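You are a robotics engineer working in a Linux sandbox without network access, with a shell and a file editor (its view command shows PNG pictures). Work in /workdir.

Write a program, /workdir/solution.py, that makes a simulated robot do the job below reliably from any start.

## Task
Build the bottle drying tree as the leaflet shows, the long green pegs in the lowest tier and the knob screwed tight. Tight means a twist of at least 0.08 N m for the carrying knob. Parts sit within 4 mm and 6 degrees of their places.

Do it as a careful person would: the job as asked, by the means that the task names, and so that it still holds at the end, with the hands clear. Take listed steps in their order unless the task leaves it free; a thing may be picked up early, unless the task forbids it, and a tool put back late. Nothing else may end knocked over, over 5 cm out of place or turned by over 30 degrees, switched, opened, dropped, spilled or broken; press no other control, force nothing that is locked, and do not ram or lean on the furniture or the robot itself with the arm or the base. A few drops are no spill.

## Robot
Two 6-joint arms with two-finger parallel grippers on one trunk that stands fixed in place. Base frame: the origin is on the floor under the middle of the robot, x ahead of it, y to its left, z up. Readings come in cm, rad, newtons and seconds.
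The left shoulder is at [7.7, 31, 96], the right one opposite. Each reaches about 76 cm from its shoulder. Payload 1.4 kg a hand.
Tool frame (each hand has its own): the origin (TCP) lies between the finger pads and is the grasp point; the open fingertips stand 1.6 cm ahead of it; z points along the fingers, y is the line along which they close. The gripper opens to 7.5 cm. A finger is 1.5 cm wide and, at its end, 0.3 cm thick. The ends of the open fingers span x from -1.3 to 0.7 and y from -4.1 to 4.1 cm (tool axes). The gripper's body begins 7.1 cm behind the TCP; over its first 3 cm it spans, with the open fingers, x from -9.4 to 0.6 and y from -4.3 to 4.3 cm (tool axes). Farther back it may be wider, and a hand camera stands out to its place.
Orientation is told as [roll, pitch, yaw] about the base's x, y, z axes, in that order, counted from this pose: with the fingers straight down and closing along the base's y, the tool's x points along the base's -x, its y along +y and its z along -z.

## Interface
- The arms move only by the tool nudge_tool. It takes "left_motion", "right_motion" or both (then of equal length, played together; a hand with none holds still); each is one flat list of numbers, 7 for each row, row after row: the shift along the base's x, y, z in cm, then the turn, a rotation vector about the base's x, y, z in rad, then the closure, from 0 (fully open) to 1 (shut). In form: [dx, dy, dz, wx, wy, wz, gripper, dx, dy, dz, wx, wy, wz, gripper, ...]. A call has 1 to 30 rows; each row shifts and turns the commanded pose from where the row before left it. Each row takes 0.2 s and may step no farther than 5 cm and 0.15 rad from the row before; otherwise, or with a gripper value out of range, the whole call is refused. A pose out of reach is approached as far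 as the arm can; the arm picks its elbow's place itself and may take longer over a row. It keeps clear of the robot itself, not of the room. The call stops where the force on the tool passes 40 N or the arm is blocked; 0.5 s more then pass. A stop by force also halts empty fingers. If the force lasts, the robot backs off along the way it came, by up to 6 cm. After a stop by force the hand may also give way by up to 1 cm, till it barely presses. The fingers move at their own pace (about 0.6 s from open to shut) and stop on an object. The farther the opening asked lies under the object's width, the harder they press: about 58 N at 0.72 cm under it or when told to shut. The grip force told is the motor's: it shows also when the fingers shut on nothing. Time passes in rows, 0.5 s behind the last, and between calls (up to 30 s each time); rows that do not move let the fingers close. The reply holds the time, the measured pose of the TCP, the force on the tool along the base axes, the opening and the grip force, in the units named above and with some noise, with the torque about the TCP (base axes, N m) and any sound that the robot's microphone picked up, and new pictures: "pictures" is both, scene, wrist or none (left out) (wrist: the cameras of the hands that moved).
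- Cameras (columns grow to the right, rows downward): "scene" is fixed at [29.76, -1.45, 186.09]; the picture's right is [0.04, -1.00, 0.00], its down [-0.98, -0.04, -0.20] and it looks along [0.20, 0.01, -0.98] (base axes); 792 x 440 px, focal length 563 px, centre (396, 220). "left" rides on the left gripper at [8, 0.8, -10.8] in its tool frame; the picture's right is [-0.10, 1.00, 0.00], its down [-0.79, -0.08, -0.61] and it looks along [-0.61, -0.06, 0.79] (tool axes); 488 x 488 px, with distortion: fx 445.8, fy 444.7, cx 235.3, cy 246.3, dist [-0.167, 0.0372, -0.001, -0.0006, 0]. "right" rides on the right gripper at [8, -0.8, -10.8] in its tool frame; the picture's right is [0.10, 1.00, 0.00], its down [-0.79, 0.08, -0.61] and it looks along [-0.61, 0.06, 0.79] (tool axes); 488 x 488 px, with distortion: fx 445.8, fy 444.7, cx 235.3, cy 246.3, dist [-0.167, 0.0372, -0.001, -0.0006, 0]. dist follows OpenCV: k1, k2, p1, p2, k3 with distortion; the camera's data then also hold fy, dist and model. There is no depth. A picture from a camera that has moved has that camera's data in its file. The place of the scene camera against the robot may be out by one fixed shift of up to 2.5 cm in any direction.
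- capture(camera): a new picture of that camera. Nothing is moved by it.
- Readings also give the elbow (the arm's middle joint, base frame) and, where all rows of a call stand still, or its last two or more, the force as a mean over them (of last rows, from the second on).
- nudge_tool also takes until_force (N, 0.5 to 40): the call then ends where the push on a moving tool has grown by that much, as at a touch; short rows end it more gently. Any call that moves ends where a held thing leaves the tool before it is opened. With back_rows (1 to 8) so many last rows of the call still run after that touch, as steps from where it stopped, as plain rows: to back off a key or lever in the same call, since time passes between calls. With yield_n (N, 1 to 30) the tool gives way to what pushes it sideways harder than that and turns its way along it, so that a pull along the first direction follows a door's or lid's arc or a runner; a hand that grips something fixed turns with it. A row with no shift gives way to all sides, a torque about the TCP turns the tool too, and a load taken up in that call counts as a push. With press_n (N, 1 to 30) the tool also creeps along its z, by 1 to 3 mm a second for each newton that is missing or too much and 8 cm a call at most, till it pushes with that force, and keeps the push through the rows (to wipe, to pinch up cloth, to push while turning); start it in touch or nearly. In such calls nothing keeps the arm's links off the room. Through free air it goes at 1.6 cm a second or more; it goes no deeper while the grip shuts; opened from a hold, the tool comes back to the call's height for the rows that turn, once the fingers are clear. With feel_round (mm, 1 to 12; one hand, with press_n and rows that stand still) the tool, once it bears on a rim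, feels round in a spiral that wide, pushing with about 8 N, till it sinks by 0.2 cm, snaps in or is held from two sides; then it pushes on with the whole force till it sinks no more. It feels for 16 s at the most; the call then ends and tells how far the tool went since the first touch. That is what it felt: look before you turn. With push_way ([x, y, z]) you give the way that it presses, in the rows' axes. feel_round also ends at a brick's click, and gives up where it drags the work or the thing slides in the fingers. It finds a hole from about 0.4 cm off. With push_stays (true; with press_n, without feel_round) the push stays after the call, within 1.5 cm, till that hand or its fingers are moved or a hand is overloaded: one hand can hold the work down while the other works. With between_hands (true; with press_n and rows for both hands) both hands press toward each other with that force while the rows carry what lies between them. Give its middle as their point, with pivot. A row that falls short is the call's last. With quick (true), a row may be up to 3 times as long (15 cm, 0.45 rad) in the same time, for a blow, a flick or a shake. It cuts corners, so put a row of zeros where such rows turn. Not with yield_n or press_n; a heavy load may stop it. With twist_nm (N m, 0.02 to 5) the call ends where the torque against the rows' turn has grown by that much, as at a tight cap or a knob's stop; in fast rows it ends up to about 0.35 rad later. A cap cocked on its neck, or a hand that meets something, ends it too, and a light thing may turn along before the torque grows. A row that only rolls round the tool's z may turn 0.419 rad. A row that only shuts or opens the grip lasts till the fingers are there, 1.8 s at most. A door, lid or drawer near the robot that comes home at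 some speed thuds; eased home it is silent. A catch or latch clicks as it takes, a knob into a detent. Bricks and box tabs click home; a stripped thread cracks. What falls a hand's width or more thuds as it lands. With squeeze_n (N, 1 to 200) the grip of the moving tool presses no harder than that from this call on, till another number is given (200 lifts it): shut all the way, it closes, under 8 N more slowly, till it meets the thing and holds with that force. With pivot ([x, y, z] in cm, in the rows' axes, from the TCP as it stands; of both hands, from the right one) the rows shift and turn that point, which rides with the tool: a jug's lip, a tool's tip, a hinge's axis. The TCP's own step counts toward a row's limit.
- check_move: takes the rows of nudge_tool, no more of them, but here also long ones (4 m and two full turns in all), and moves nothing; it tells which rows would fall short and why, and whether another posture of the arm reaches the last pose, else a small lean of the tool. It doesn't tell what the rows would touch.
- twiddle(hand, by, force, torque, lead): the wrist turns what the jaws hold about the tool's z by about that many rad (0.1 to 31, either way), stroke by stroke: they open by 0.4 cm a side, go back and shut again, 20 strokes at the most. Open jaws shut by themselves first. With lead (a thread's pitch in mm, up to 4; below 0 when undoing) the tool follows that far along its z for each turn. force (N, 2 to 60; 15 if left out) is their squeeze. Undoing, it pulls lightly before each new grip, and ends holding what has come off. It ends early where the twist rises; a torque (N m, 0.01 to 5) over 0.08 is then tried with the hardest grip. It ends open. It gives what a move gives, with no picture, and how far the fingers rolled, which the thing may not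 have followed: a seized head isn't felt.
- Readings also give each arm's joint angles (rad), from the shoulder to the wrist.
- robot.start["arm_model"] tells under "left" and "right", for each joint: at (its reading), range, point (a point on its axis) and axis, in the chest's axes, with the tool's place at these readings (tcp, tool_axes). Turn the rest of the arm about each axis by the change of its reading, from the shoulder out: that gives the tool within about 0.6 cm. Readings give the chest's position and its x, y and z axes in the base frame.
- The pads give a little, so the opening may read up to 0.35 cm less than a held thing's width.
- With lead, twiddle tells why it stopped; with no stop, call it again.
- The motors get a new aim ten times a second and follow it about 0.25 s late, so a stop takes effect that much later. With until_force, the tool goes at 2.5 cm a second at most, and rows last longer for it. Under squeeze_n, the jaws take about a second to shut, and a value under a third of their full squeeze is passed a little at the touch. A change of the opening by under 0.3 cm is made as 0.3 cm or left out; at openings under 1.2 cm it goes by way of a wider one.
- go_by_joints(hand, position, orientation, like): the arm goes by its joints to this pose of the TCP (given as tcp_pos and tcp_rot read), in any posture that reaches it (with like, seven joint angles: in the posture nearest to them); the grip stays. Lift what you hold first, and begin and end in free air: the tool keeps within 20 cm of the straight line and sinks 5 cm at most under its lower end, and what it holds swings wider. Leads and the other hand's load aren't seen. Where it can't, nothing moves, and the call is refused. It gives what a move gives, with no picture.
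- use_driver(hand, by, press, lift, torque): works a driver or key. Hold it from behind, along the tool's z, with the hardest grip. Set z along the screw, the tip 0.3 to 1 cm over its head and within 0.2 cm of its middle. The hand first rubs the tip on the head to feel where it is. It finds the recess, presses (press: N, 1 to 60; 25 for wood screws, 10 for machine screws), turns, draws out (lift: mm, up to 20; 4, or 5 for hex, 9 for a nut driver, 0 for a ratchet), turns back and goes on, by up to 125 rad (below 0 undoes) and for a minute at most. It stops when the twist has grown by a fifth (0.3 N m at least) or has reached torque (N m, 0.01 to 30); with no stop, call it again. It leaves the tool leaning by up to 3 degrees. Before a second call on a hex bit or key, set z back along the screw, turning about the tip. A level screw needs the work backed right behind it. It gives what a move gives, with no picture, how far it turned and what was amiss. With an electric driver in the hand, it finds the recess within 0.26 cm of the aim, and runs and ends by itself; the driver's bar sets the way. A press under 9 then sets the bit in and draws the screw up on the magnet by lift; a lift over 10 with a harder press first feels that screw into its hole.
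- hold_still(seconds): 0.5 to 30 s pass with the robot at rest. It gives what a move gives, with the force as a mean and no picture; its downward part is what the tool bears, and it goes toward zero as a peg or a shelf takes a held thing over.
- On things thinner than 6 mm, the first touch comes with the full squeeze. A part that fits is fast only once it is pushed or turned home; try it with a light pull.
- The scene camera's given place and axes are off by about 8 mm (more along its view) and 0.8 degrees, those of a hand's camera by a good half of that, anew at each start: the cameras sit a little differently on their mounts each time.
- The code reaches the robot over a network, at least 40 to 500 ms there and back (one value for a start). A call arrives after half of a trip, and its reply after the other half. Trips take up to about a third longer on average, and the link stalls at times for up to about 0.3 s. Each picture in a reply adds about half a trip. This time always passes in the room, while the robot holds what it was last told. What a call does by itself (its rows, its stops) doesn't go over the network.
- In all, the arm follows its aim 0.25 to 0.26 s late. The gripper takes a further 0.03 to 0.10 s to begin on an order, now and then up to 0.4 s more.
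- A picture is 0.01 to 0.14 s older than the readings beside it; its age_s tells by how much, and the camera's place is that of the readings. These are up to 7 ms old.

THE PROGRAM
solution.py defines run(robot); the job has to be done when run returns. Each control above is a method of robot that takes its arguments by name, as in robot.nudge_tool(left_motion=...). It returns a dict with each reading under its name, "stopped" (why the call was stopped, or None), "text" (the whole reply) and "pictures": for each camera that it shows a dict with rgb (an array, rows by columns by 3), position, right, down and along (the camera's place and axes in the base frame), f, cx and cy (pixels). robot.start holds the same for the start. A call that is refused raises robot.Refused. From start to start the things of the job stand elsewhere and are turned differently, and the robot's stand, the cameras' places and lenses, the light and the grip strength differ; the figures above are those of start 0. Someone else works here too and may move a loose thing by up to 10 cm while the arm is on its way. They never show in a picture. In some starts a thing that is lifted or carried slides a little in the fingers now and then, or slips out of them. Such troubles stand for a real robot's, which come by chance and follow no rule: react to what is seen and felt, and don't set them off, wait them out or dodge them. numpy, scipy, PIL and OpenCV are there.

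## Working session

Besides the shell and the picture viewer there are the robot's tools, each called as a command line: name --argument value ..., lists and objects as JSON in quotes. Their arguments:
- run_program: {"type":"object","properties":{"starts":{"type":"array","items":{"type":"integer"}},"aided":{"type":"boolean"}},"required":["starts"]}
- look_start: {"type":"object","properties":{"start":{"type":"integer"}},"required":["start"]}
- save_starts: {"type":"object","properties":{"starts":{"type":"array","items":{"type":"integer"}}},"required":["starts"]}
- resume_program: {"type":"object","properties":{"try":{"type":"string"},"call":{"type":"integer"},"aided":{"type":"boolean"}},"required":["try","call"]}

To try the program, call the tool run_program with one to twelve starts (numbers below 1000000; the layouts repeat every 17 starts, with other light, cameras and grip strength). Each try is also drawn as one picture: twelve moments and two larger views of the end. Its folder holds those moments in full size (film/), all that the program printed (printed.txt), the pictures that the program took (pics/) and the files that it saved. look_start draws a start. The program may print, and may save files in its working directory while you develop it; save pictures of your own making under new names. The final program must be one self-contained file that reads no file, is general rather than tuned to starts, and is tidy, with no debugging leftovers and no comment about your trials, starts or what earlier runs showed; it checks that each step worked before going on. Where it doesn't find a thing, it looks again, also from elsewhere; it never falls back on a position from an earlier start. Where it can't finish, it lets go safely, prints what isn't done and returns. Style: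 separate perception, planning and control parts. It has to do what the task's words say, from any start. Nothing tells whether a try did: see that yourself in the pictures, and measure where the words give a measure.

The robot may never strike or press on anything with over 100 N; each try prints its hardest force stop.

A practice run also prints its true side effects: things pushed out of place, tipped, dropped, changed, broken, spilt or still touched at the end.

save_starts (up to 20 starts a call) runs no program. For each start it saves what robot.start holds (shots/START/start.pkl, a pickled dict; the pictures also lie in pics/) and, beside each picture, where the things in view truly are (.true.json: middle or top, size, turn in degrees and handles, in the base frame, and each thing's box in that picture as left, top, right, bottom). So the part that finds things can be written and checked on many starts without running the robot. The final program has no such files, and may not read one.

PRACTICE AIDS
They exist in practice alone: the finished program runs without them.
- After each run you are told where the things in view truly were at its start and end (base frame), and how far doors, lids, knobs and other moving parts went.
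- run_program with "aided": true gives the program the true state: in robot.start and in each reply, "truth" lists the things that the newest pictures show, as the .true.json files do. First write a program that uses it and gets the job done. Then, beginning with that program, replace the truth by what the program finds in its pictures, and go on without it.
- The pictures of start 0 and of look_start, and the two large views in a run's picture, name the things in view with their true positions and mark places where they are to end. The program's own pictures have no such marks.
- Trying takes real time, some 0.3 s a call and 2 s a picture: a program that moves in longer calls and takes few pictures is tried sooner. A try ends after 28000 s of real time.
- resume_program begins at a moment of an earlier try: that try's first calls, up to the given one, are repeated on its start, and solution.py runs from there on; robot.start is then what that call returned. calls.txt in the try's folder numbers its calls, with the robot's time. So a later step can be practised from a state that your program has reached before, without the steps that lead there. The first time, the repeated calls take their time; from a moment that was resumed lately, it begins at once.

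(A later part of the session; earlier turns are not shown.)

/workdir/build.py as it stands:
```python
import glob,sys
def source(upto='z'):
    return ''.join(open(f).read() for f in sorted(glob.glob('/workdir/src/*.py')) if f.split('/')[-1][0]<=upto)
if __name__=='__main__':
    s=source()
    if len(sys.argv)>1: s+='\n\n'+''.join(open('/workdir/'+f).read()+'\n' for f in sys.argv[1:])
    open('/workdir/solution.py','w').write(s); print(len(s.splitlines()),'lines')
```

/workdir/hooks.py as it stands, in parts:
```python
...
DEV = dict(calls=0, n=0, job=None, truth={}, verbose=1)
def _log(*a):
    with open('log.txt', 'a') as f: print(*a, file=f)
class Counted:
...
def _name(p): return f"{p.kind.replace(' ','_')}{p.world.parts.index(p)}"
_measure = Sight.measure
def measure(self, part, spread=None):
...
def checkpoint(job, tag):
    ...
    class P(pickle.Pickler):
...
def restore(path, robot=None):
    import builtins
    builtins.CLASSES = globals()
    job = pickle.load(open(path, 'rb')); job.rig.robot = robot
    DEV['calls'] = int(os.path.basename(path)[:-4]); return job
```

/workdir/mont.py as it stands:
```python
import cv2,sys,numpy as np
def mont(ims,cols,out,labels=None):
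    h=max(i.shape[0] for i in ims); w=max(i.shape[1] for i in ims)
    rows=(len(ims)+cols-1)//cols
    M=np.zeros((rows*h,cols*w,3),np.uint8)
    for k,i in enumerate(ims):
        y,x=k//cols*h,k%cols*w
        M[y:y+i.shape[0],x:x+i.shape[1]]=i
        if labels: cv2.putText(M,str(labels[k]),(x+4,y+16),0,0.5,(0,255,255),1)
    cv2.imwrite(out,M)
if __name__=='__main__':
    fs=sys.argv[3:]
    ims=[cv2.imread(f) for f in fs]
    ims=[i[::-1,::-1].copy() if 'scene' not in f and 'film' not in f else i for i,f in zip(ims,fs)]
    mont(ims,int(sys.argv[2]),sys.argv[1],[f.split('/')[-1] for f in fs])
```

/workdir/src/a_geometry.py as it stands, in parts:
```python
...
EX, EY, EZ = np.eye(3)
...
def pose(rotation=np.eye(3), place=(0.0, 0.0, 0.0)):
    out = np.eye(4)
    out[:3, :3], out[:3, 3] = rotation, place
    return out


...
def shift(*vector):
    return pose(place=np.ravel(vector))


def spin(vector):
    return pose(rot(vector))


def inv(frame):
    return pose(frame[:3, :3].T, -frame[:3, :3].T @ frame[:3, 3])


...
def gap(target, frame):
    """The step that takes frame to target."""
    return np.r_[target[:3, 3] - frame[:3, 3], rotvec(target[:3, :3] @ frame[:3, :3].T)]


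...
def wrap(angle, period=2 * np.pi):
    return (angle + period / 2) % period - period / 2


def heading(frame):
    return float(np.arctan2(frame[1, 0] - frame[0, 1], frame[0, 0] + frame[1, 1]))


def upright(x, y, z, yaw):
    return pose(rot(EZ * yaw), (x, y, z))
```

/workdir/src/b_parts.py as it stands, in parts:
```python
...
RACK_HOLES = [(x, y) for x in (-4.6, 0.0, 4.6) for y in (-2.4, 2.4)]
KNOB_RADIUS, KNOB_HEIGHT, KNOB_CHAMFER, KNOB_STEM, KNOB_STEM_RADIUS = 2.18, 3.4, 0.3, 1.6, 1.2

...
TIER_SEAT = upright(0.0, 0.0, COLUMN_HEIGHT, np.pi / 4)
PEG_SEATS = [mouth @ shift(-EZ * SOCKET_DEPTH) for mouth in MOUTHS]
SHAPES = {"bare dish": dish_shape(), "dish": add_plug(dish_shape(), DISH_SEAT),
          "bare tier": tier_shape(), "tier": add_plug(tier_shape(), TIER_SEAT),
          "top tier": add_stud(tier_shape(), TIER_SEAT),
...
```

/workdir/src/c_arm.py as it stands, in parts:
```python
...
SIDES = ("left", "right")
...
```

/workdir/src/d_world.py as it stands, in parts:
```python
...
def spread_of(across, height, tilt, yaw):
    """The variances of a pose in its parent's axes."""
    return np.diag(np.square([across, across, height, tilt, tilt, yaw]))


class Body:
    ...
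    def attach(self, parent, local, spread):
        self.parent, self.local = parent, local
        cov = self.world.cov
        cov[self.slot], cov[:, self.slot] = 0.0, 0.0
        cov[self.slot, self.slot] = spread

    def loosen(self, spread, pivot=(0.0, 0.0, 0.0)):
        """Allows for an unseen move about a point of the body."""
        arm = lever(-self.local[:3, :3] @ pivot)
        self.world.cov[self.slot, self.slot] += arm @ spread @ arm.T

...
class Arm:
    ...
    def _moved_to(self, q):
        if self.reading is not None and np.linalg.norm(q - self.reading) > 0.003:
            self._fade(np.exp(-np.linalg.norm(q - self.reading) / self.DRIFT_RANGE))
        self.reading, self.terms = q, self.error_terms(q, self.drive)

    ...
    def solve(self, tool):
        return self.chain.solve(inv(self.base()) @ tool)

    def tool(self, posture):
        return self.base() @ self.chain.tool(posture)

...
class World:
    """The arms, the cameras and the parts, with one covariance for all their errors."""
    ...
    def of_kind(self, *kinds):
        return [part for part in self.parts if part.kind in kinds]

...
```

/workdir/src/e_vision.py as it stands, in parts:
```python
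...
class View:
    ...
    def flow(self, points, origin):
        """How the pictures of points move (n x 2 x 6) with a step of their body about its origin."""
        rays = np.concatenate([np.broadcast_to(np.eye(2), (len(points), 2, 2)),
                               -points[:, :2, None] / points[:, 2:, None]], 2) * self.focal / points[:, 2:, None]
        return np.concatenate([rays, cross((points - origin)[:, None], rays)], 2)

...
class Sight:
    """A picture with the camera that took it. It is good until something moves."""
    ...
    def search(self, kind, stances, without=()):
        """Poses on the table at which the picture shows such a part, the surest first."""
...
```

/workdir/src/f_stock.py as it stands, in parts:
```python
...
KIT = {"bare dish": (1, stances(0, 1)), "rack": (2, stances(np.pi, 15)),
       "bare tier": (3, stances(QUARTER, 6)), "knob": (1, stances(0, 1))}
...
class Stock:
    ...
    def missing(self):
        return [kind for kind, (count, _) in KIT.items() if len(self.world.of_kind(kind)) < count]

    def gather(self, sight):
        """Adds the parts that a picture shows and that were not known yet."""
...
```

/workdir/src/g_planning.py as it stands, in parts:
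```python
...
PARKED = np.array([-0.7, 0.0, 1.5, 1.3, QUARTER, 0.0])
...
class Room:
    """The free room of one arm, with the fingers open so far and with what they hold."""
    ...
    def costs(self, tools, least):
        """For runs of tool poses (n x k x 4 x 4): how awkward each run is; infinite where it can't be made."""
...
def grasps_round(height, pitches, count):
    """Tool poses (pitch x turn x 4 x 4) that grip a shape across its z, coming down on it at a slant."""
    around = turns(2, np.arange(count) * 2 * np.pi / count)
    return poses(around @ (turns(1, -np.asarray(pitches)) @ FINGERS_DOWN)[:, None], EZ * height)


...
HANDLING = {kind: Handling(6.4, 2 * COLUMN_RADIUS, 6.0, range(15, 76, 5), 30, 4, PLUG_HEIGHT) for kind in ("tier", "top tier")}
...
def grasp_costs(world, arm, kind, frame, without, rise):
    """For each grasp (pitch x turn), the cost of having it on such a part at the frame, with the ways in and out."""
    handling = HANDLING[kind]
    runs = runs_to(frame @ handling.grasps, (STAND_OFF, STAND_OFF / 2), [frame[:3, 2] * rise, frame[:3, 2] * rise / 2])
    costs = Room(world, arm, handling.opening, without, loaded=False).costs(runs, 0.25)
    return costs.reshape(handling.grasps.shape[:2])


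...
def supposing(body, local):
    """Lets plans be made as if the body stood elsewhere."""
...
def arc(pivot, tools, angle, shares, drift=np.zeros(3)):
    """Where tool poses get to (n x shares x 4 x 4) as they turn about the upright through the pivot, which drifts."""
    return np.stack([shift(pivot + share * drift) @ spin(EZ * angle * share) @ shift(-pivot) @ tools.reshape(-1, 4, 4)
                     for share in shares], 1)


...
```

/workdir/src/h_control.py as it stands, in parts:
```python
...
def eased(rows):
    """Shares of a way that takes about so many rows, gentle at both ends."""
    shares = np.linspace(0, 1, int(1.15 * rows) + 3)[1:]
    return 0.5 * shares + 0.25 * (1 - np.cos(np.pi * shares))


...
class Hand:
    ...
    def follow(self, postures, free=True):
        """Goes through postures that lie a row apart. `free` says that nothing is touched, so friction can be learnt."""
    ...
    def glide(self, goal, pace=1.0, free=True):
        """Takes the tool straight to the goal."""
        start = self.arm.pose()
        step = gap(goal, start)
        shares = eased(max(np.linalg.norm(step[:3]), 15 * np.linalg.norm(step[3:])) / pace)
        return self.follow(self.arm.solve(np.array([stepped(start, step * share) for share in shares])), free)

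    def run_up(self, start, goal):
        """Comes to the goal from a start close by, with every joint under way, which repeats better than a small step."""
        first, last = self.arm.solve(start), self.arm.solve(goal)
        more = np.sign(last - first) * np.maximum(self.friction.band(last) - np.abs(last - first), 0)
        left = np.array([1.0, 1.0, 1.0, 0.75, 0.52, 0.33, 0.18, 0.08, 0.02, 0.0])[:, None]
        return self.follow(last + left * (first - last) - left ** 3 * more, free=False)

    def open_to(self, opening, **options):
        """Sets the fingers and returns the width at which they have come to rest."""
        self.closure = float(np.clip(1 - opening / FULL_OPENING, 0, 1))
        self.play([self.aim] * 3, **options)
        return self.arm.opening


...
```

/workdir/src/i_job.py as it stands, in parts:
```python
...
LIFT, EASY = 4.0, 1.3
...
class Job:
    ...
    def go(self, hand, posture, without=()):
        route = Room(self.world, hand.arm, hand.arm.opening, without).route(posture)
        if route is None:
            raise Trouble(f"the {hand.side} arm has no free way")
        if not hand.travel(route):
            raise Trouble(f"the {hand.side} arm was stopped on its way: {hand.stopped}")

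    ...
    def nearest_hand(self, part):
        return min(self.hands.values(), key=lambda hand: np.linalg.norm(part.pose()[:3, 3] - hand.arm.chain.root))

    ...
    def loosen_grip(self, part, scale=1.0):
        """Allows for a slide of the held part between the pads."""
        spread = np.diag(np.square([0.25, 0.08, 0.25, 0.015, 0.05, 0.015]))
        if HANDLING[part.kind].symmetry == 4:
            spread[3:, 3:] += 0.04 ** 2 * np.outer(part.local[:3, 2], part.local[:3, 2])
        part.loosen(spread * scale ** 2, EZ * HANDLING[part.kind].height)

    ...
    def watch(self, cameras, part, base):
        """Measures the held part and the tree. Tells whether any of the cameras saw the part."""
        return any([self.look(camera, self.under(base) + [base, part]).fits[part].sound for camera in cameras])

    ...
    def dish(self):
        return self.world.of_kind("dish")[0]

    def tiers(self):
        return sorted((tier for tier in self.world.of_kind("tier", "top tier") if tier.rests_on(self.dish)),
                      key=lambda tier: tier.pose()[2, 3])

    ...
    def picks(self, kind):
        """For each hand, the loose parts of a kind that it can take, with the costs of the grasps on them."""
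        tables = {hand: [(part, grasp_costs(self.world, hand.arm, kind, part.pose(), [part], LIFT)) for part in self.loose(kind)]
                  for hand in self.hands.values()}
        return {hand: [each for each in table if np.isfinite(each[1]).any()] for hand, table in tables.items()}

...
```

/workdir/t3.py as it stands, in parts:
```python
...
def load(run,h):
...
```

```bash
cd /workdir && sed -i 's/= 2.18, 3.4, 0.3, 1.6, 1.2/= 2.17, 3.4, 0.3, 1.6, 1.2/' src/b_parts.py && cat > t21.py <<'E'
import build, json
exec(build.source('z')); exec(open('hooks.py').read())
job=restore('runs/012_start11/ck/509.pkl'); w=job.world
top=job.tiers()[-1]; knob=w.of_kind('knob')[0]
for dx in (0,8,16):
  with supposing(job.dish, shift(dx,-3*(dx>0),0)@job.dish.local):
    for side in SIDES[1:]:
        arm=w.arms[side]
        with supposing(knob,shift(0,0,500)):
            room=Room(w,arm,5.6,[knob],loaded=False)
        G=grasps_round(2.5,np.radians(np.arange(15,76,5)),36)
        T=top.pose()@TIER_SEAT@spin(-EZ*heading(top.pose()@TIER_SEAT))@G
        c=room.costs(T.reshape(-1,1,4,4),0.3).reshape(13,36)
        print(side,top.pose()[:2,3])
        for p,r in zip(np.arange(15,76,5),np.roll(c,18,1)): print(p,''.join('.' if not np.isfinite(x) else str(min(9,int(x*2))) for x in r))
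E
python3 t21.py
```

```text
right [49.81  2.26]
15 ....................................
20 ....................................
25 ....................................
30 ....................................
35 .....................22.............
40 ...................1000012..........
45 ..................300000001.........
50 ..................4000000013........
55 ..................4210000011........
60 ..................3.31000011........
65 .....................10000112.......
70 .....................10000113.......
75 .....................10000124.......
right [57.81 -0.74]
15 ....................................
20 ....................................
25 ....................................
30 ....................................
35 ....................................
40 ....................................
45 ....................322.............
50 ..................2000002...........
55 .................200000002..........
60 .................100000001..........
65 ................11000000011.........
70 ................11000000011.........
75 ...............4510000000113........
right [65.81 -0.74]
15 ....................................
20 ....................................
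25 ....................................
30 ....................................
35 ....................................
40 ....................................
45 ....................................
50 ....................................
55 ....................................
60 ....................21..............
65 ..................200001............
70 .................30000001...........
75 .................100000002..........
```

```bash
cd /workdir && cat > x3.py <<'E'
def run(robot):
    robot = Counted(robot); job = restore('/workdir/runs/012_start11/ck/509.pkl', robot)
    w = job.world; top = job.tiers()[-1]; knob = w.of_kind('knob')[0]
    hand = job.hands['right']; helper = job.hands['left']; arm = hand.arm
    seat = TIER_SEAT
    def state(tag):
        r = job.rig.reply
        g = gap(inv(top.pose() @ seat) @ knob.pose(), np.eye(4))
        _log(tag, DEV['calls'], 'knob', g[:3] * 10, 'axis', np.degrees((inv(top.pose()) @ knob.pose())[:2, 2]), 'dish', job.dish.pose()[:2, 3], round(np.degrees(heading(job.dish.pose())), 1), 'top', round(np.degrees(heading(top.pose())), 1),
             'lead', (hand.aim[:3, 3] - arm.chain.tool(arm.reading)[:3, 3]), 'F', r['right_force'], r['right_ft_torque'])
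    # own seating way: at the counter-clockwise end
    az = np.degrees(np.arctan2(*arm.pose()[1::-1, 2])); _log('az', az)
    way = spin(EZ * np.radians(85 - az)) @ pose((inv(top.pose() @ seat) @ knob.pose())[:3, :3])
    way = spin(EZ * heading(way)); s2 = seat @ way; mouth = s2 @ shift(EZ * 1.4); trim = np.zeros(3)
    def tool_at(h): return top.pose() @ mouth @ shift(trim + EZ * h) @ inv(knob.local)
    def offset(): return (inv(top.pose() @ mouth) @ knob.pose())[:3, 3]
    job.go(hand, arm.solve(tool_at(3.0)))
    job.loosen_grip(knob); job.watch(['left', 'right'], knob, top); state('hover')
    hand.glide(tool_at(1.8), 0.7)
    for gain in (0.9, 0.5):
        hand.run_up(tool_at(1.8), tool_at(0.5)); miss = offset() - EZ * 0.5; trim -= gain * miss * [1, 1, 0.5]; _log('reh', miss * 10)
        job.watch(['left'], knob, top)
    hand.run_up(tool_at(1.4), tool_at(-0.6)); state('entered')
    job.dish.loosen(spread_of(0.1, 0.0, 0.0, 0.01)); job.loosen_grip(knob); job.watch(['left', 'right'], knob, top); state('seen')
    checkpoint(job, 'entered')
    hand.glide(tool_at(-1.8), 0.4, free=False); state('pushed')
    job.dish.loosen(spread_of(0.1, 0.0, 0.0, 0.01)); job.loosen_grip(knob); job.watch(['left', 'right'], knob, top); state('seen')
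    checkpoint(job, 'pushed')
    start = tool_at(offset()[2] - 0.4)
    for k in range(3):
        T = arc(top.pose()[:3, 3], start, -np.radians(25), eased(6))[0]; start = T[-1]
        hand.follow(arm.solve(T), free=False); state('turned')
        job.dish.loosen(spread_of(0.2, 0.0, 0.0, 0.05)); job.loosen_grip(knob); job.watch(['left', 'right'], knob, top); state('seen')
    checkpoint(job, 'turned')
E
python3 build.py hooks.py x3.py
```

```text
1807 lines
```

resume_program --try "012_start11" --call 509

```text
start 11: the program ran to its end; ended at 1334 s after 23 calls; force stops 0; side effects: bt knob is still touched; picture: runs/013_start11/film.png
truly, at the start (base frame, cm): drip dish middle [48.7, 2.3, 76.7], turned 1.0 degrees; tree tier middle [67.5, 23.6, 78.7], turned -88.0 degrees; long bottle peg middle [53.6, -33.5, 81.3], turned -97.0 degrees; long bottle peg middle [54.2, -28.9, 81.3], turned -97.0 degrees; long bottle peg middle [44.7, 32.3, 81.3], turned -89.0 degrees; long bottle peg middle [44.9, 27.7, 81.3], turned -89.0 degrees; tree tier middle [56.1, 39.8, 78.7], turned 18.0 degrees; short bottle peg middle [48.8, -32.9, 79.5], turned -97.0 degrees; short bottle peg middle [49.4, -28.3, 79.5], turned -97.0 degrees; short bottle peg middle [49.9, -23.8, 79.5], turned -97.0 degrees; short bottle peg middle [54.7, -24.3, 79.5], turned -97.0 degrees; top tier middle [61.2, -45.8, 78.4], turned -9.0 degrees; short bottle peg middle [40.2, 22.9, 79.5], turned -89.0 degrees; short bottle peg middle [40.1, 27.5, 79.5], turned -89.0 degrees; short bottle peg middle [39.9, 32.1, 79.5], turned -89.0 degrees; short bottle peg middle [45.0, 23.1, 79.5], turned -89.0 degrees
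truly, at the end (base frame, cm): drip dish middle [49.3, 3.0, 76.7], turned -77.0 degrees; tree tier middle [49.4, 3.0, 89.8], turned -126.0 degrees; long bottle peg middle [50.7, -3.9, 84.1], turned -90.0 degrees; long bottle peg middle [42.5, 1.7, 84.1], turned 130.0 degrees; long bottle peg middle [56.2, 4.3, 84.1], turned -150.0 degrees; long bottle peg middle [48.0, 9.9, 84.1], turned -173.0 degrees; tree tier middle [49.3, 3.0, 82.3], turned -79.0 degrees; short bottle peg middle [50.2, -2.7, 97.8], turned -70.0 degrees; short bottle peg middle [43.6, 2.2, 97.8], turned -164.0 degrees; short bottle peg middle [48.6, 8.9, 97.8], turned 123.0 degrees; short bottle peg middle [45.9, -1.7, 90.3], turned -60.0 degrees; top tier middle [49.4, 3.1, 97.0], turned -82.0 degrees; short bottle peg middle [52.8, 7.8, 90.3], turned -161.0 degrees; short bottle peg middle [54.1, -0.3, 90.3], turned 179.0 degrees; short bottle peg middle [55.1, 3.9, 97.8], turned 102.0 degrees; short bottle peg middle [44.6, 6.4, 90.3], turned -104.0 degrees
```

```bash
cd /workdir && cat runs/013_start11/log.txt | grep -v 'tier[0-9]\|dish0' | cut -c1-230
```

```text
az 34.00120476054901
   c511 knob18       ok  sh0.70 q0.83 t1.00 s0.1 mm[-0.6 -0.3  0. ] deg[-0.3  0.3 -0.9]
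   c512 knob18       ok  sh0.85 q0.76 t0.85 s4.2 mm[0.3 0.5 0.4] deg[-0.   0.   0.8]
hover 512 knob [-14.5    4.63  37.7 ] axis [1.02 1.04] dish [49.77  2.26] -80.4 top 9.2 lead [ 0.02  0.04 -0.33] F [-2.8, -0.9, -0.7] [0.02, -0.01, -0.02]
reh [-2.78  0.21 -2.21]
   c515 knob18       ok  sh0.69 q0.80 t1.00 s0.6 mm[-0.1 -0.5  0.4] deg[-0.1 -0.1 -0.1]
reh [ 0.2   0.07 -1.71]
   c517 knob18       ok  sh0.68 q0.81 t1.00 s0.4 mm[ 0.  -0.3  0.3] deg[-0.1 -0.  -0. ]
entered 518 knob [ 0.06  0.36 10.72] axis [ 0.25 -0.05] dish [49.77  2.26] -80.5 top 9.2 lead [-0.08  0.15  0.89] F [4.2, 1.5, 2.5] [-0.03, 0.02, 0.02]
   c519 knob18       ok  sh0.68 q0.78 t0.96 s0.2 mm[-0.1  0.   0.6] deg[-0.1 -0.  -0.2]
   c520 knob18       ok  sh0.84 q0.76 t0.80 s1.5 mm[0.2 0.4 0.3] deg[-0.3 -0.   0.2]
seen 520 knob [ 0.15 -0.09 11.12] axis [ 0.2  -0.16] dish [49.8   2.27] -80.1 top 9.6 lead [-0.12  0.17  0.91] F [4.2, 1.5, 2.5] [-0.03, 0.02, 0.02]
== CHECKPOINT 520 entered t=1318.1 cpu=2
pushed 521 knob [-0.49  1.68 10.78] axis [-0.68 -0.5 ] dish [49.8   2.27] -80.1 top 9.6 lead [-0.05  0.4  -0.17] F [4.2, 1.0, 3.3] [-0.2, 0.11, -0.06]
   c522 knob18       ok  sh0.68 q0.80 t1.00 s0.0 mm[-0.5 -0.   0.1] deg[-0.2  0.1 -0.3]
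   c523 knob18       ok  sh0.83 q0.73 t0.80 s0.7 mm[-0.   0.   0.4] deg[-0.  -0.   0.1]
seen 523 knob [-0.25  0.07 10.86] axis [-0.6  -0.14] dish [49.71  2.3 ] -79.7 top 10.0 lead [-0.09  0.43 -0.14] F [4.2, 1.0, 3.3] [-0.2, 0.11, -0.06]
== CHECKPOINT 523 pushed t=1321.4 cpu=3
turned 524 knob [ 1.28 -0.05 10.94] axis [0.28 0.09] dish [49.71  2.3 ] -79.7 top 10.0 lead [-0.07  0.04  0.69] F [2.1, -0.1, 1.8] [-0.12, 0.09, 0.01]
   c525 knob18       ok  sh0.54 q0.81 t0.85 s0.3 mm[-0.5 -0.1  0. ] deg[-0.4 -0.2  0. ]
   c526 knob18       ok  sh0.83 q0.76 t0.80 s1.6 mm[ 0.1 -0.1  0.4] deg[0.4 0.  0.3]
seen 526 knob [ 0.04 -0.11 10.54] axis [0.25 0.41] dish [49.75  2.35] -80.1 top 9.6 lead [-0.03  0.05  0.74] F [2.1, -0.1, 1.8] [-0.12, 0.09, 0.01]
turned 527 knob [-0.86 -0.56 10.74] axis [0.43 0.35] dish [49.75  2.35] -80.1 top 9.6 lead [-0.22 -0.08  1.15] F [-1.3, -2.8, -3.1] [0.12, -0.04, 0.08]
   c528 knob18       ok  sh0.65 q0.78 t0.85 s0.0 mm[-0.2  0.1  0.1] deg[-0.1 -0.1  0.1]
   c529 knob18       ok  sh0.84 q0.81 t0.80 s0.7 mm[ 0.1 -0.2  0.4] deg[0.1 0.  0.1]
seen 529 knob [-0.23  0.11 10.67] axis [0.25 0.29] dish [49.75  2.24] -81.9 top 7.7 lead [-0.2  -0.06  1.17] F [-1.3, -2.8, -3.1] [0.12, -0.04, 0.08]
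turned 530 knob [ 0.14 -0.23 10.59] axis [0.43 0.25] dish [49.75  2.24] -81.9 top 7.7 lead [-0.03 -0.02 -0.71] F [-2.4, -2.2, -1.3] [0.04, -0.04, 0.04]
   c531 knob18       ok  sh0.77 q0.84 t0.80 s0.1 mm[0.2 0.2 0.6] deg[-0.2 -0.2  0.2]
   c532 knob18       ok  sh0.84 q0.81 t0.80 s1.4 mm[0.2 0.2 0.2] deg[0.5 0.1 0. ]
seen 532 knob [ 0.37 -0.22 10.81] axis [0.49 0.21] dish [49.76  2.26] -82.2 top 7.5 lead [-0.   -0.02 -0.69] F [-2.4, -2.2, -1.3] [0.04, -0.04, 0.04]
== CHECKPOINT 532 turned t=1333.5 cpu=5
```

```bash
cd /workdir && cat > x3.py <<'E'
def run(robot):
    robot = Counted(robot); job = restore('/workdir/runs/013_start11/ck/532.pkl', robot)
    w = job.world; top = job.tiers()[-1]; knob = w.of_kind('knob')[0]
    hand = job.hands['right']; helper = job.hands['left']; arm = hand.arm
    seat = TIER_SEAT
    def state(tag):
        r = job.rig.reply
        g = gap(inv(top.pose() @ seat) @ knob.pose(), np.eye(4))
        _log(tag, DEV['calls'], 'knob', g[:3] * 10, 'axis', np.degrees((inv(top.pose()) @ knob.pose())[:2, 2]), 'dish', job.dish.pose()[:2, 3], round(np.degrees(heading(job.dish.pose())), 1), 'top', round(np.degrees(heading(top.pose())), 1),
             'lead', (hand.aim[:3, 3] - arm.chain.tool(arm.reading)[:3, 3]), 'F', r['right_force'], r['right_ft_torque'], r['right_grip_width'])
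    hand.open_to(5.8)
    knob.attach(top, seat @ shift(EZ * 1.07), spread_of(0.03, 0.05, 0.01, 0.0))
    G = grasps_round(2.5, [np.radians(50)], 1)[0, 0]
    def tool(az, dz=0.0): return shift(knob.pose()[:3, 3] + dz * EZ) @ spin(EZ * az) @ G
    a0, a1 = np.radians(85), np.radians(8)
    for k in range(30):
        now = np.arctan2(*arm.pose()[1::-1, 2])
        hand.follow(arm.solve(np.array([tool(now + s * (a0 - now)) for s in eased(abs(a0 - now) / 0.11)])))
        _log('at', (inv(tool(a0)) @ arm.pose())[:3, 3] * 10)
        hand.open_to(0.0, squeeze_n=12)
        hand.follow(arm.solve(np.array([tool(a0 + s * (a1 - a0), -0.1 * s - 0.1) for s in eased(abs(a1 - a0) / 0.11)])), free=False)
        r = dict(job.rig.reply); _log('   F', r['right_force'], r['right_ft_torque'], r['right_grip_width'], r['right_grip_force'])
        hand.open_to(5.8)
        job.dish.loosen(spread_of(0.2, 0.0, 0.0, 0.12)); knob.loosen(spread_of(0.02, 0.06, 0.01, 0.0)); before = heading(top.pose())
        job.watch(['left', 'right'], knob, top); state(f'stroke {k}')
        checkpoint(job, 'stroke')
        if (inv(seat) @ knob.local)[2, 3] < 0.03 or abs(wrap(heading(top.pose()) - before)) > 0.17: break
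E
python3 build.py hooks.py x3.py
```

```text
1800 lines
```

resume_program --try "013_start11" --call 532

```text
start 11: the program ran to its end; ended at 1725 s after 175 calls; force stops 0; side effects: none; picture: runs/014_start11/film.png
truly, at the start (base frame, cm): drip dish middle [48.7, 2.3, 76.7], turned 1.0 degrees; tree tier middle [67.5, 23.6, 78.7], turned -88.0 degrees; long bottle peg middle [53.6, -33.5, 81.3], turned -97.0 degrees; long bottle peg middle [54.2, -28.9, 81.3], turned -97.0 degrees; long bottle peg middle [44.7, 32.3, 81.3], turned -89.0 degrees; long bottle peg middle [44.9, 27.7, 81.3], turned -89.0 degrees; tree tier middle [56.1, 39.8, 78.7], turned 18.0 degrees; short bottle peg middle [48.8, -32.9, 79.5], turned -97.0 degrees; short bottle peg middle [49.4, -28.3, 79.5], turned -97.0 degrees; short bottle peg middle [49.9, -23.8, 79.5], turned -97.0 degrees; short bottle peg middle [54.7, -24.3, 79.5], turned -97.0 degrees; top tier middle [61.2, -45.8, 78.4], turned -9.0 degrees; short bottle peg middle [40.2, 22.9, 79.5], turned -89.0 degrees; short bottle peg middle [40.1, 27.5, 79.5], turned -89.0 degrees; short bottle peg middle [39.9, 32.1, 79.5], turned -89.0 degrees; short bottle peg middle [45.0, 23.1, 79.5], turned -89.0 degrees
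truly, at the end (base frame, cm): drip dish middle [48.1, 3.2, 76.7], turned -132.0 degrees; tree tier middle [48.1, 3.2, 89.7], turned -179.0 degrees; long bottle peg middle [43.3, -1.9, 84.1], turned -144.0 degrees; long bottle peg middle [43.0, 8.0, 84.1], turned 76.0 degrees; long bottle peg middle [53.2, -1.6, 84.1], turned 156.0 degrees; long bottle peg middle [52.9, 8.3, 84.1], turned 133.0 degrees; tree tier middle [48.1, 3.2, 82.2], turned -133.0 degrees; short bottle peg middle [44.2, -1.1, 97.8], turned -120.0 degrees; short bottle peg middle [43.8, 7.1, 97.8], turned 116.0 degrees; short bottle peg middle [52.1, 7.5, 97.8], turned 71.0 degrees; short bottle peg middle [42.2, 3.1, 90.3], turned -113.0 degrees; top tier middle [48.1, 3.2, 96.9], turned -132.0 degrees; short bottle peg middle [53.9, 3.3, 90.3], turned 146.0 degrees; short bottle peg middle [48.3, -2.6, 90.3], turned 126.0 degrees; short bottle peg middle [52.5, -0.7, 97.8], turned 52.0 degrees; short bottle peg middle [47.9, 9.1, 90.3], turned -157.0 degrees
```

```bash
cd /workdir && cat runs/014_start11/log.txt | grep -v ' ok  sh\|dish0\|CHECK\|BAD sh0.[01]' | cut -c1-130
```

```text
at [2.75 0.86 0.12]
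   F [-4.1, -4.8, -2.4] [0.07, -0.01, 0.04] 4.26 13.0
stroke 0 539 knob [ 0.13 -0.09 10.48] axis [0.07 0.07] dish [49.75  2.19] -81.8 top 7.8 lead [-0.03  0.04 -0.14] F [-1.7, -2.6, -0
at [ 0.35 -0.55  0.51]
   F [-3.9, -3.4, -1.1] [0.11, 0.0, 0.06] 4.31 8.7
stroke 1 545 knob [ 0.11 -0.11 10.04] axis [-0.1   0.05] dish [49.77  2.16] -81.2 top 8.5 lead [0.14 0.1  0.49] F [-0.5, -0.1, -1.
at [ 0.12  1.19 -0.86]
   F [-1.3, -3.0, -0.2] [0.0, -0.05, 0.04] 4.28 13.7
stroke 2 551 knob [ 0.16 -0.21  9.72] axis [0.35 0.11] dish [49.73  2.17] -82.2 top 7.5 lead [-0.07  0.08 -0.48] F [-2.0, -2.3, -0
at [2.06 0.82 0.99]
   F [-1.9, -2.8, -2.0] [0.06, 0.01, 0.09] 4.29 14.1
stroke 3 557 knob [ 0.18 -0.23  9.33] axis [0.09 0.15] dish [49.71  2.17] -82.0 top 7.6 lead [ 0.07  0.07 -0.01] F [-2.7, -2.9, -1
at [0.45 0.43 0.41]
   F [-2.4, -3.1, 0.5] [0.01, -0.01, 0.03] 4.29 14.8
stroke 4 563 knob [ 0.21 -0.23  8.95] axis [0.48 0.13] dish [49.72  2.15] -82.0 top 7.6 lead [ 0.02  0.06 -0.46] F [-1.1, -1.0, 0.
at [2.56 0.82 2.49]
   F [-3.3, -3.4, 0.1] [0.01, 0.0, 0.06] 4.26 13.7
stroke 5 569 knob [ 0.19 -0.14  8.6 ] axis [-0.3   0.15] dish [49.72  2.16] -81.7 top 8.0 lead [ 0.11  0.04 -0.1 ] F [-1.6, -1.0, 
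at [ 2.33 -0.53  2.13]
   F [-4.9, -4.9, -3.0] [0.06, -0.03, 0.05] 4.31 15.3
stroke 6 575 knob [ 0.11 -0.06  8.03] axis [0.16 0.2 ] dish [49.73  2.17] -81.1 top 8.6 lead [-0.01 -0.03 -0.24] F [-1.3, -2.9, -1
at [ 1.95 -0.02  1.52]
   F [-0.6, -2.5, -2.4] [0.08, -0.05, 0.07] 4.26 15.6
stroke 7 581 knob [ 0.04 -0.02  7.67] axis [-0.34  0.11] dish [49.74  2.18] -81.4 top 8.3 lead [0.01 0.06 0.13] F [-1.5, -2.3, -0.
at [-0.46  0.2   0.25]
   F [-2.4, -2.4, 0.0] [0.02, -0.02, 0.06] 4.31 14.7
stroke 8 587 knob [0.03 0.03 7.27] axis [0.   0.19] dish [49.75  2.19] -81.5 top 8.1 lead [ 0.1   0.04 -0.03] F [-1.4, -1.2, -0.2]
at [-0.1  -0.34 -1.19]
   F [-4.5, -4.8, 0.1] [0.07, 0.01, 0.06] 4.29 13.6
stroke 9 593 knob [0.02 0.05 6.88] axis [0.04 0.18] dish [49.76  2.19] -81.2 top 8.5 lead [ 0.01  0.05 -0.06] F [0.4, 0.0, 1.0] [0
at [-1.53  0.38  0.56]
   F [-1.7, -2.5, 0.8] [0.05, 0.0, 0.07] 4.28 13.8
stroke 10 599 knob [-0.01  0.08  6.49] axis [0.15 0.14] dish [49.75  2.2 ] -81.2 top 8.5 lead [-0.02 -0.07 -0.23] F [-1.2, -2.8, -
at [-1.    0.61  0.31]
   F [-1.7, -4.0, -0.1] [0.09, -0.06, 0.03] 4.33 8.7
stroke 11 605 knob [-0.03  0.07  6.07] axis [0.22 0.16] dish [49.76  2.2 ] -81.2 top 8.4 lead [ 0.03 -0.07 -0.24] F [-1.0, -2.6, -
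at [0.12 0.32 0.24]
   F [0.0, -0.9, -0.1] [0.03, 0.03, 0.08] 4.26 15.1
stroke 12 611 knob [-0.02  0.08  5.78] axis [-0.23  0.16] dish [49.73  2.2 ] -81.3 top 8.4 lead [ 0.01 -0.12  0.21] F [-0.4, -0.7,
at [ 0.18  0.49 -0.38]
   F [-2.3, -2.4, -0.6] [0.01, 0.03, 0.03] 4.31 14.5
stroke 13 617 knob [-0.03  0.09  5.37] axis [-0.1   0.13] dish [49.76  2.2 ] -80.9 top 8.7 lead [-0.11 -0.16 -0.65] F [-0.6, 0.1, 
at [3.18 0.44 1.83]
   F [-2.3, -2.5, -0.6] [0.05, -0.05, 0.02] 4.28 14.0
stroke 14 623 knob [0.01 0.04 5.05] axis [-0.38  0.12] dish [49.75  2.2 ] -80.9 top 8.7 lead [ 0.18 -0.06  0.19] F [-0.8, -1.5, -0
at [-0.31  0.39 -0.32]
   F [-2.1, -2.7, -0.3] [0.05, 0.03, 0.04] 4.29 14.0
stroke 15 629 knob [-0.01  0.04  4.59] axis [0.1  0.12] dish [49.75  2.22] -81.2 top 8.4 lead [ 0.03 -0.05 -0.18] F [-2.4, -2.3, -
at [-1.09  0.26  0.96]
   F [-2.3, -3.3, 0.3] [0.09, -0.03, 0.07] 4.29 14.5
stroke 16 635 knob [-0.02  0.06  4.13] axis [0.35 0.08] dish [49.75  2.22] -81.3 top 8.3 lead [-0.03 -0.14 -0.18] F [-1.7, -2.7, -
at [-0.88 -0.93  0.37]
   F [-3.0, -2.9, 0.1] [0.1, -0.03, 0.08] 4.26 15.3
stroke 17 641 knob [-0.01  0.06  3.85] axis [-0.24  0.07] dish [49.72  2.21] -81.4 top 8.2 lead [-0.09 -0.23  0.13] F [1.0, 0.8, 0
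at [-0.78  0.16 -1.18]
   F [-2.4, -2.7, -0.8] [0.01, 0.04, 0.05] 4.31 14.9
stroke 18 647 knob [-0.04  0.1   3.52] axis [-0.14  0.09] dish [49.75  2.23] -81.6 top 8.0 lead [ 0.01 -0.15 -0.34] F [-0.9, -1.5,
at [0.5  0.82 0.32]
   F [-2.6, -1.9, -0.7] [0.04, 0.04, 0.0] 4.28 12.6
stroke 19 653 knob [0.03 0.14 3.09] axis [0.25 0.05] dish [49.77  2.23] -81.8 top 7.8 lead [-0.03 -0.13 -0.19] F [-0.9, -2.1, -0.7
at [ 0.31  0.21 -0.58]
   F [-1.9, -4.2, -0.4] [0.06, 0.02, 0.03] 4.29 14.6
stroke 20 659 knob [-0.03  0.13  2.71] axis [0.2 0.1] dish [49.75  2.23] -81.6 top 8.0 lead [ 0.02 -0.05 -0.38] F [-2.3, -2.6, -2.
at [1.25 2.02 0.69]
   F [-2.4, -2.7, -0.3] [0.08, 0.02, 0.05] 4.29 13.9
stroke 21 665 knob [-0.04  0.13  2.36] axis [0.12 0.11] dish [49.77  2.23] -81.3 top 8.3 lead [-0.04 -0.27 -0.28] F [-1.5, -3.4, -
at [1.95 0.2  1.08]
   F [2.0, 0.7, 0.9] [0.03, 0.08, 0.06] 4.28 14.7
stroke 22 671 knob [-0.03  0.13  1.97] axis [0.23 0.09] dish [49.74  2.23] -81.4 top 8.2 lead [ 0.02 -0.18 -0.21] F [-0.3, 0.6, 0.
at [-0.33  0.56 -0.15]
   F [-1.4, -2.0, 0.1] [0.09, -0.03, 0.02] 4.28 14.3
stroke 23 677 knob [-0.03  0.08  1.57] axis [-0.16  0.04] dish [49.72  2.22] -80.8 top 8.8 lead [ 0.07 -0.15  0.02] F [-2.1, -2.2,
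at [-0.56 -0.39 -0.78]
   F [-2.1, -1.5, -0.2] [0.04, -0.02, 0.06] 4.26 14.3
stroke 24 683 knob [-0.07  0.11  1.13] axis [0.08 0.06] dish [49.71  2.25] -82.0 top 7.6 lead [-0.04 -0.17 -0.29] F [-1.8, -1.8, -
at [-0.05  0.42  0.27]
   F [-3.0, -3.3, 0.9] [0.06, -0.04, 0.05] 4.31 14.9
stroke 25 689 knob [-0.02  0.13  0.79] axis [0.25 0.08] dish [49.73  2.24] -81.7 top 7.8 lead [ 0.07 -0.16 -0.37] F [-1.0, -2.5, -
at [ 0.19  0.11 -0.68]
   F [-1.6, -2.2, 0.1] [0.09, -0.06, 0.11] 4.29 14.1
stroke 26 695 knob [-0.04  0.11  0.42] axis [0.19 0.12] dish [49.72  2.24] -82.0 top 7.6 lead [-0.06 -0.12 -0.24] F [-2.1, -2.6, -
at [-0.3   1.24  0.16]
   F [-0.9, -1.9, -0.4] [0.03, 0.02, 0.33] 4.29 12.3
stroke 27 701 knob [-0.21  0.4   0.71] axis [-0.09  0.16] dish [49.5   2.87] -80.6 top 9.0 lead [ 0.11 -0.45 -0.2 ] F [-1.2, -1.8,
at [-0.22  0.5   0.6 ]
   F [-2.1, -3.5, -0.2] [0.05, -0.02, 0.25] 4.03 8.8
stroke 28 707 knob [-0.54  0.76  0.63] axis [-0.12  0.3 ] dish [48.76  2.25] -91.6 top -2.1 lead [0.11 0.05 0.04] F [0.1, -0.5, -0
```

```bash
cd /workdir && cat > t22.py <<'E'
import build, json, sys
exec(build.source('z')); exec(open('hooks.py').read().split('_measure =')[0])
def fake(n):
    st=pickle.load(open(f'shots/{n}/start.pkl','rb'))
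    class R: start=st
    job=Job(R); w=job.world
    job.stock.gather(Sight(w,w.scene_camera,st['pictures']['scene']))
    T=json.load(open(f'shots/{n}/pics/000_scene.true.json'))['things']
    d=[t for t in T if t['name']=='drip dish'][0]
    off=np.array(d['centre'][:2])-w.of_kind('bare dish')[0].pose()[:2,3]
    for p in w.parts:
        if p.parent is w.table: p.local=shift(*off,0)@p.local
    w.table.local=shift(EZ*74)
    for p in w.parts:
        if p.kind=='bare dish': p.kind='dish'; p.local=upright(*d['centre'][:2],0,np.radians(d['yaw']))
        if p.kind in('bare tier','peg'):
            c=[t for t in T if ('tier' in t['name'])==(p.kind=='bare tier') and 'dish' not in t['name']]
            t=min(c,key=lambda t:np.linalg.norm(np.array(t['centre'][:2])-p.pose()[:2,3]))
            near=np.linalg.norm(np.array(t['centre'][:2])-p.pose()[:2,3])<2.5
            p.kind={'tree tier':'tier','top tier':'top tier','long bottle peg':'green','short bottle peg':'white'}[t['name']] if near else ('white' if p.kind=='peg' else 'top tier')
    for a in w.arms.values(): a._moved_to(PARKED.copy())
    return job
if __name__=='__main__':
  for n in range(17):
    job=fake(n); w=job.world
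    s=f"{n:2d} miss{job.stock.missing() if 0 else ''} dish{job.dish.pose()[:2,3].round()} "
    for p in w.of_kind('tier','top tier','knob'):
        h=job.nearest_hand(p); c=grasp_costs(w,h.arm,p.kind,p.pose(),[p],LIFT); rho=np.linalg.norm((p.pose()[:3,3]-h.arm.chain.root)[:2])
        ok=np.isfinite(c).any(1); P=np.degrees(np.arccos(-HANDLING[p.kind].grasps[:,0,2,2]))
        s+=f"| {p.kind[:4]} {p.pose()[:2,3].round()} r{rho:.0f} "+(f"p{P[ok].min():.0f}-{P[ok].max():.0f} n{np.isfinite(c).sum()} " if ok.any() else 'NONE ')
    s+='| racks '+str([r.pose()[:2,3].round() for r in w.of_kind('rack')])+' pegs '+str([sum(len(v) for v in job.picks(k).values()) for k in('green','white')])
    print(s.replace('array','').replace('.',''))
E
time python3 t22.py
```

```text
 0 miss dish[56 -8] | top  [ 81 -36] r75 NONE | tier [57 36] r51 p15-70 n161 | tier [69 18] r65 p45-70 n18 | knob [ 67 -36] r61 p35-50 n14 | racks [([49, 17]), ([ 50, -33])] pegs [4, 11]
 1 miss dish[58  1] | tier [74 23] r68 p55-70 n28 | top  [ 67 -20] r62 p35-70 n54 | tier [72 36] r66 p50-70 n38 | knob [ 60 -35] r54 p15-55 n104 | racks [([ 43, -23]), ([45, 28])] pegs [4, 10]
 2 miss dish[60 -4] | top  [ 64 -31] r58 p25-70 n62 | tier [66 19] r60 p35-70 n42 | tier [77 37] r71 p60-70 n15 | knob [ 66 -40] r61 p35-50 n13 | racks [([ 49, -36]), ([48, 22])] pegs [4, 9]
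 3 miss dish[65  7] | top  [ 76 -17] r71 p60-70 n5 | tier [60 50] r57 p25-70 n95 | tier [67 31] r61 p35-70 n45 | knob [ 65 -26] r59 p30-50 n25 | racks [([47, 31]), ([ 49, -23])] pegs [4, 8]Traceback (most recent call last):
  File "/workdir/t22.py", line 25, in <module>
    job=fake(n); w=job.world
  File "/workdir/t22.py", line 10, in fake
    off=np.array(d['centre'][:2])-w.of_kind('bare dish')[0].pose()[:2,3]
                                  ~~~~~~~~~~~~~~~~~~~~~~^^^
IndexError: list index out of range

real	0m10.856s
user	0m16.339s
sys	0m0.184s
```

```bash
cd /workdir && python3 - <<'E'
import cv2
from mont import mont
ims=[cv2.resize(cv2.imread(f'shots/{n}/pics/000_scene.png'),None,fx=0.66,fy=0.66,interpolation=cv2.INTER_AREA) for n in (0,4,6,7,9,16)]
mont(ims,3,'v/a.png',[0,4,6,7,9,16])
E
cat t16.py | head -30; python3 - <<'E'
import build, json, sys
exec(build.source('z')); exec(open('hooks.py').read().split('_measure =')[0])
for n in range(17):
    st=pickle.load(open(f'shots/{n}/start.pkl','rb')); w=World(st); s=Sight(w,w.scene_camera,st['pictures']['scene'])
    print(n,{k:[f[:2,3].round().tolist() for f in s.search(k,KIT[k][1])] for k in KIT})
E
```

```text
import build,pickle,json,time,sys
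exec(build.source('e'))
np.set_printoptions(precision=2,suppress=True,linewidth=170)
def stances(period,n): return [spin(EZ*period*k/n) for k in range(n)]
for s in range(17):
    st=pickle.load(open(f'shots/{s}/start.pkl','rb')); t0=time.process_time(); w=World(st); v=View(st['pictures']['scene'])
    tr=json.load(open(f'shots/{s}/pics/000_scene.true.json'))['things']
    cam=inv(w.table.pose())@w.scene_camera.pose(); B=(w.arms['left'].solids()+w.arms['right'].solids()).moved(inv(w.table.pose()))
    out=f'{s}: '
    for kind,hh,stn,name in (('bare dish',2,stances(1,1),'dish'),('tier',4,stances(QUARTER,6),'tier'),('rack',3,stances(np.pi,15),None),('knob',2,stances(1,1),None)):
        m=PlanView(v,cam,hh,B).matches(SHAPES[kind],stn); out+='\n    '+kind+' '
        for sc,T in m[:{'bare dish':1,'tier':5,'rack':3,'knob':3}[kind]]:
            f=Fit(v,SHAPES[kind],inv(cam)@T,both(cam[:3,:3].T)@spread_of(0.4,1,0.01,0.15 if kind in('tier','rack') else 0.001)@both(cam[:3,:3]),B.moved(inv(cam)))
            d=min(np.hypot(*(np.array(t['centre'][:2])-T[:2,3])) for t in tr if name in t['name']) if name else 0
            out+=f'[{sc:.2f} q{f.quality:.2f} '+(f'd{d:.1f}] ' if name else f'{T[0,3]:.0f},{T[1,3]:.0f}] ')
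    print(out.replace('\n   ',''),round(time.process_time()-t0,1))
0 {'bare dish': [[57.0, -9.0]], 'rack': [[50.0, 16.0], [51.0, -34.0]], 'bare tier': [[82.0, -38.0], [58.0, 35.0], [70.0, 16.0]], 'knob': [[68.0, -38.0]]}
1 {'bare dish': [[59.0, -1.0]], 'rack': [[43.0, -24.0], [46.0, 26.0]], 'bare tier': [[67.0, -22.0], [74.0, 21.0], [72.0, 34.0]], 'knob': [[60.0, -36.0]]}
2 {'bare dish': [[61.0, -3.0]], 'rack': [[51.0, -35.0], [50.0, 22.0]], 'bare tier': [[65.0, -30.0], [67.0, 20.0], [78.0, 38.0]], 'knob': [[67.0, -39.0]]}
3 {'bare dish': [[63.0, 9.0]], 'rack': [[47.0, -20.0], [45.0, 32.0]], 'bare tier': [[74.0, -14.0], [65.0, 32.0], [58.0, 52.0]], 'knob': [[62.0, -23.0]]}
4 {'bare dish': [], 'rack': [[42.0, -22.0], [40.0, 26.0], [20.0, 28.0]], 'bare tier': [[58.0, -31.0], [58.0, 48.0]], 'knob': [[33.0, -28.0]]}
5 {'bare dish': [[61.0, -6.0]], 'rack': [[55.0, -30.0], [54.0, 16.0]], 'bare tier': [[71.0, 34.0], [74.0, -33.0], [73.0, 14.0]], 'knob': [[68.0, -50.0]]}
6 {'bare dish': [[52.0, -3.0]], 'rack': [[48.0, -28.0], [48.0, 26.0]], 'bare tier': [[74.0, -28.0], [72.0, 34.0], [75.0, 5.0]], 'knob': [[68.0, -43.0]]}
7 {'bare dish': [[54.0, -2.0]], 'rack': [[43.0, -27.0], [42.0, 27.0]], 'bare tier': [[81.0, -34.0], [56.0, 28.0], [67.0, 43.0]], 'knob': [[62.0, -29.0]]}
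8 {'bare dish': [[67.0, -4.0]], 'rack': [[50.0, 21.0], [49.0, -30.0]], 'bare tier': [[70.0, -27.0], [62.0, 18.0], [76.0, 32.0]], 'knob': [[61.0, -42.0]]}
9 {'bare dish': [[59.0, 6.0]], 'rack': [[50.0, -24.0], [44.0, 29.0], [47.0, -65.0]], 'bare tier': [[58.0, 42.0], [63.0, -16.0], [64.0, 27.0]], 'knob': []}
10 {'bare dish': [[52.0, -8.0]], 'rack': [[48.0, -32.0], [53.0, 22.0]], 'bare tier': [[73.0, 30.0], [70.0, 12.0], [68.0, -31.0]], 'knob': [[75.0, -42.0]]}
11 {'bare dish': [[50.0, 2.0]], 'rack': [[43.0, 28.0], [53.0, -29.0]], 'bare tier': [[69.0, 24.0], [57.0, 40.0], [62.0, -46.0]], 'knob': [[67.0, -30.0]]}
12 {'bare dish': [[55.0, -4.0]], 'rack': [[39.0, -32.0], [44.0, 21.0]], 'bare tier': [[57.0, -29.0], [61.0, 21.0], [61.0, 43.0]], 'knob': [[68.0, -35.0], [20.0, 56.0]]}
13 {'bare dish': [[59.0, 3.0]], 'rack': [[42.0, -21.0], [50.0, 27.0]], 'bare tier': [[65.0, 25.0], [58.0, -21.0]], 'knob': [[68.0, -35.0]]}
14 {'bare dish': [[61.0, 6.0]], 'rack': [[45.0, -20.0], [50.0, 28.0]], 'bare tier': [[61.0, 46.0], [72.0, 27.0], [67.0, -14.0]], 'knob': [[58.0, -18.0]]}
15 {'bare dish': [[61.0, 1.0]], 'rack': [[40.0, -13.0], [43.0, 30.0]], 'bare tier': [[64.0, -20.0], [60.0, 22.0], [62.0, 40.0]], 'knob': [[60.0, -30.0]]}
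16 {'bare dish': [[53.0, 7.0]], 'rack': [[42.0, 34.0], [50.0, -25.0]], 'bare tier': [[58.0, 42.0], [76.0, 26.0], [63.0, -26.0]], 'knob': [[39.0, -15.0]]}
```

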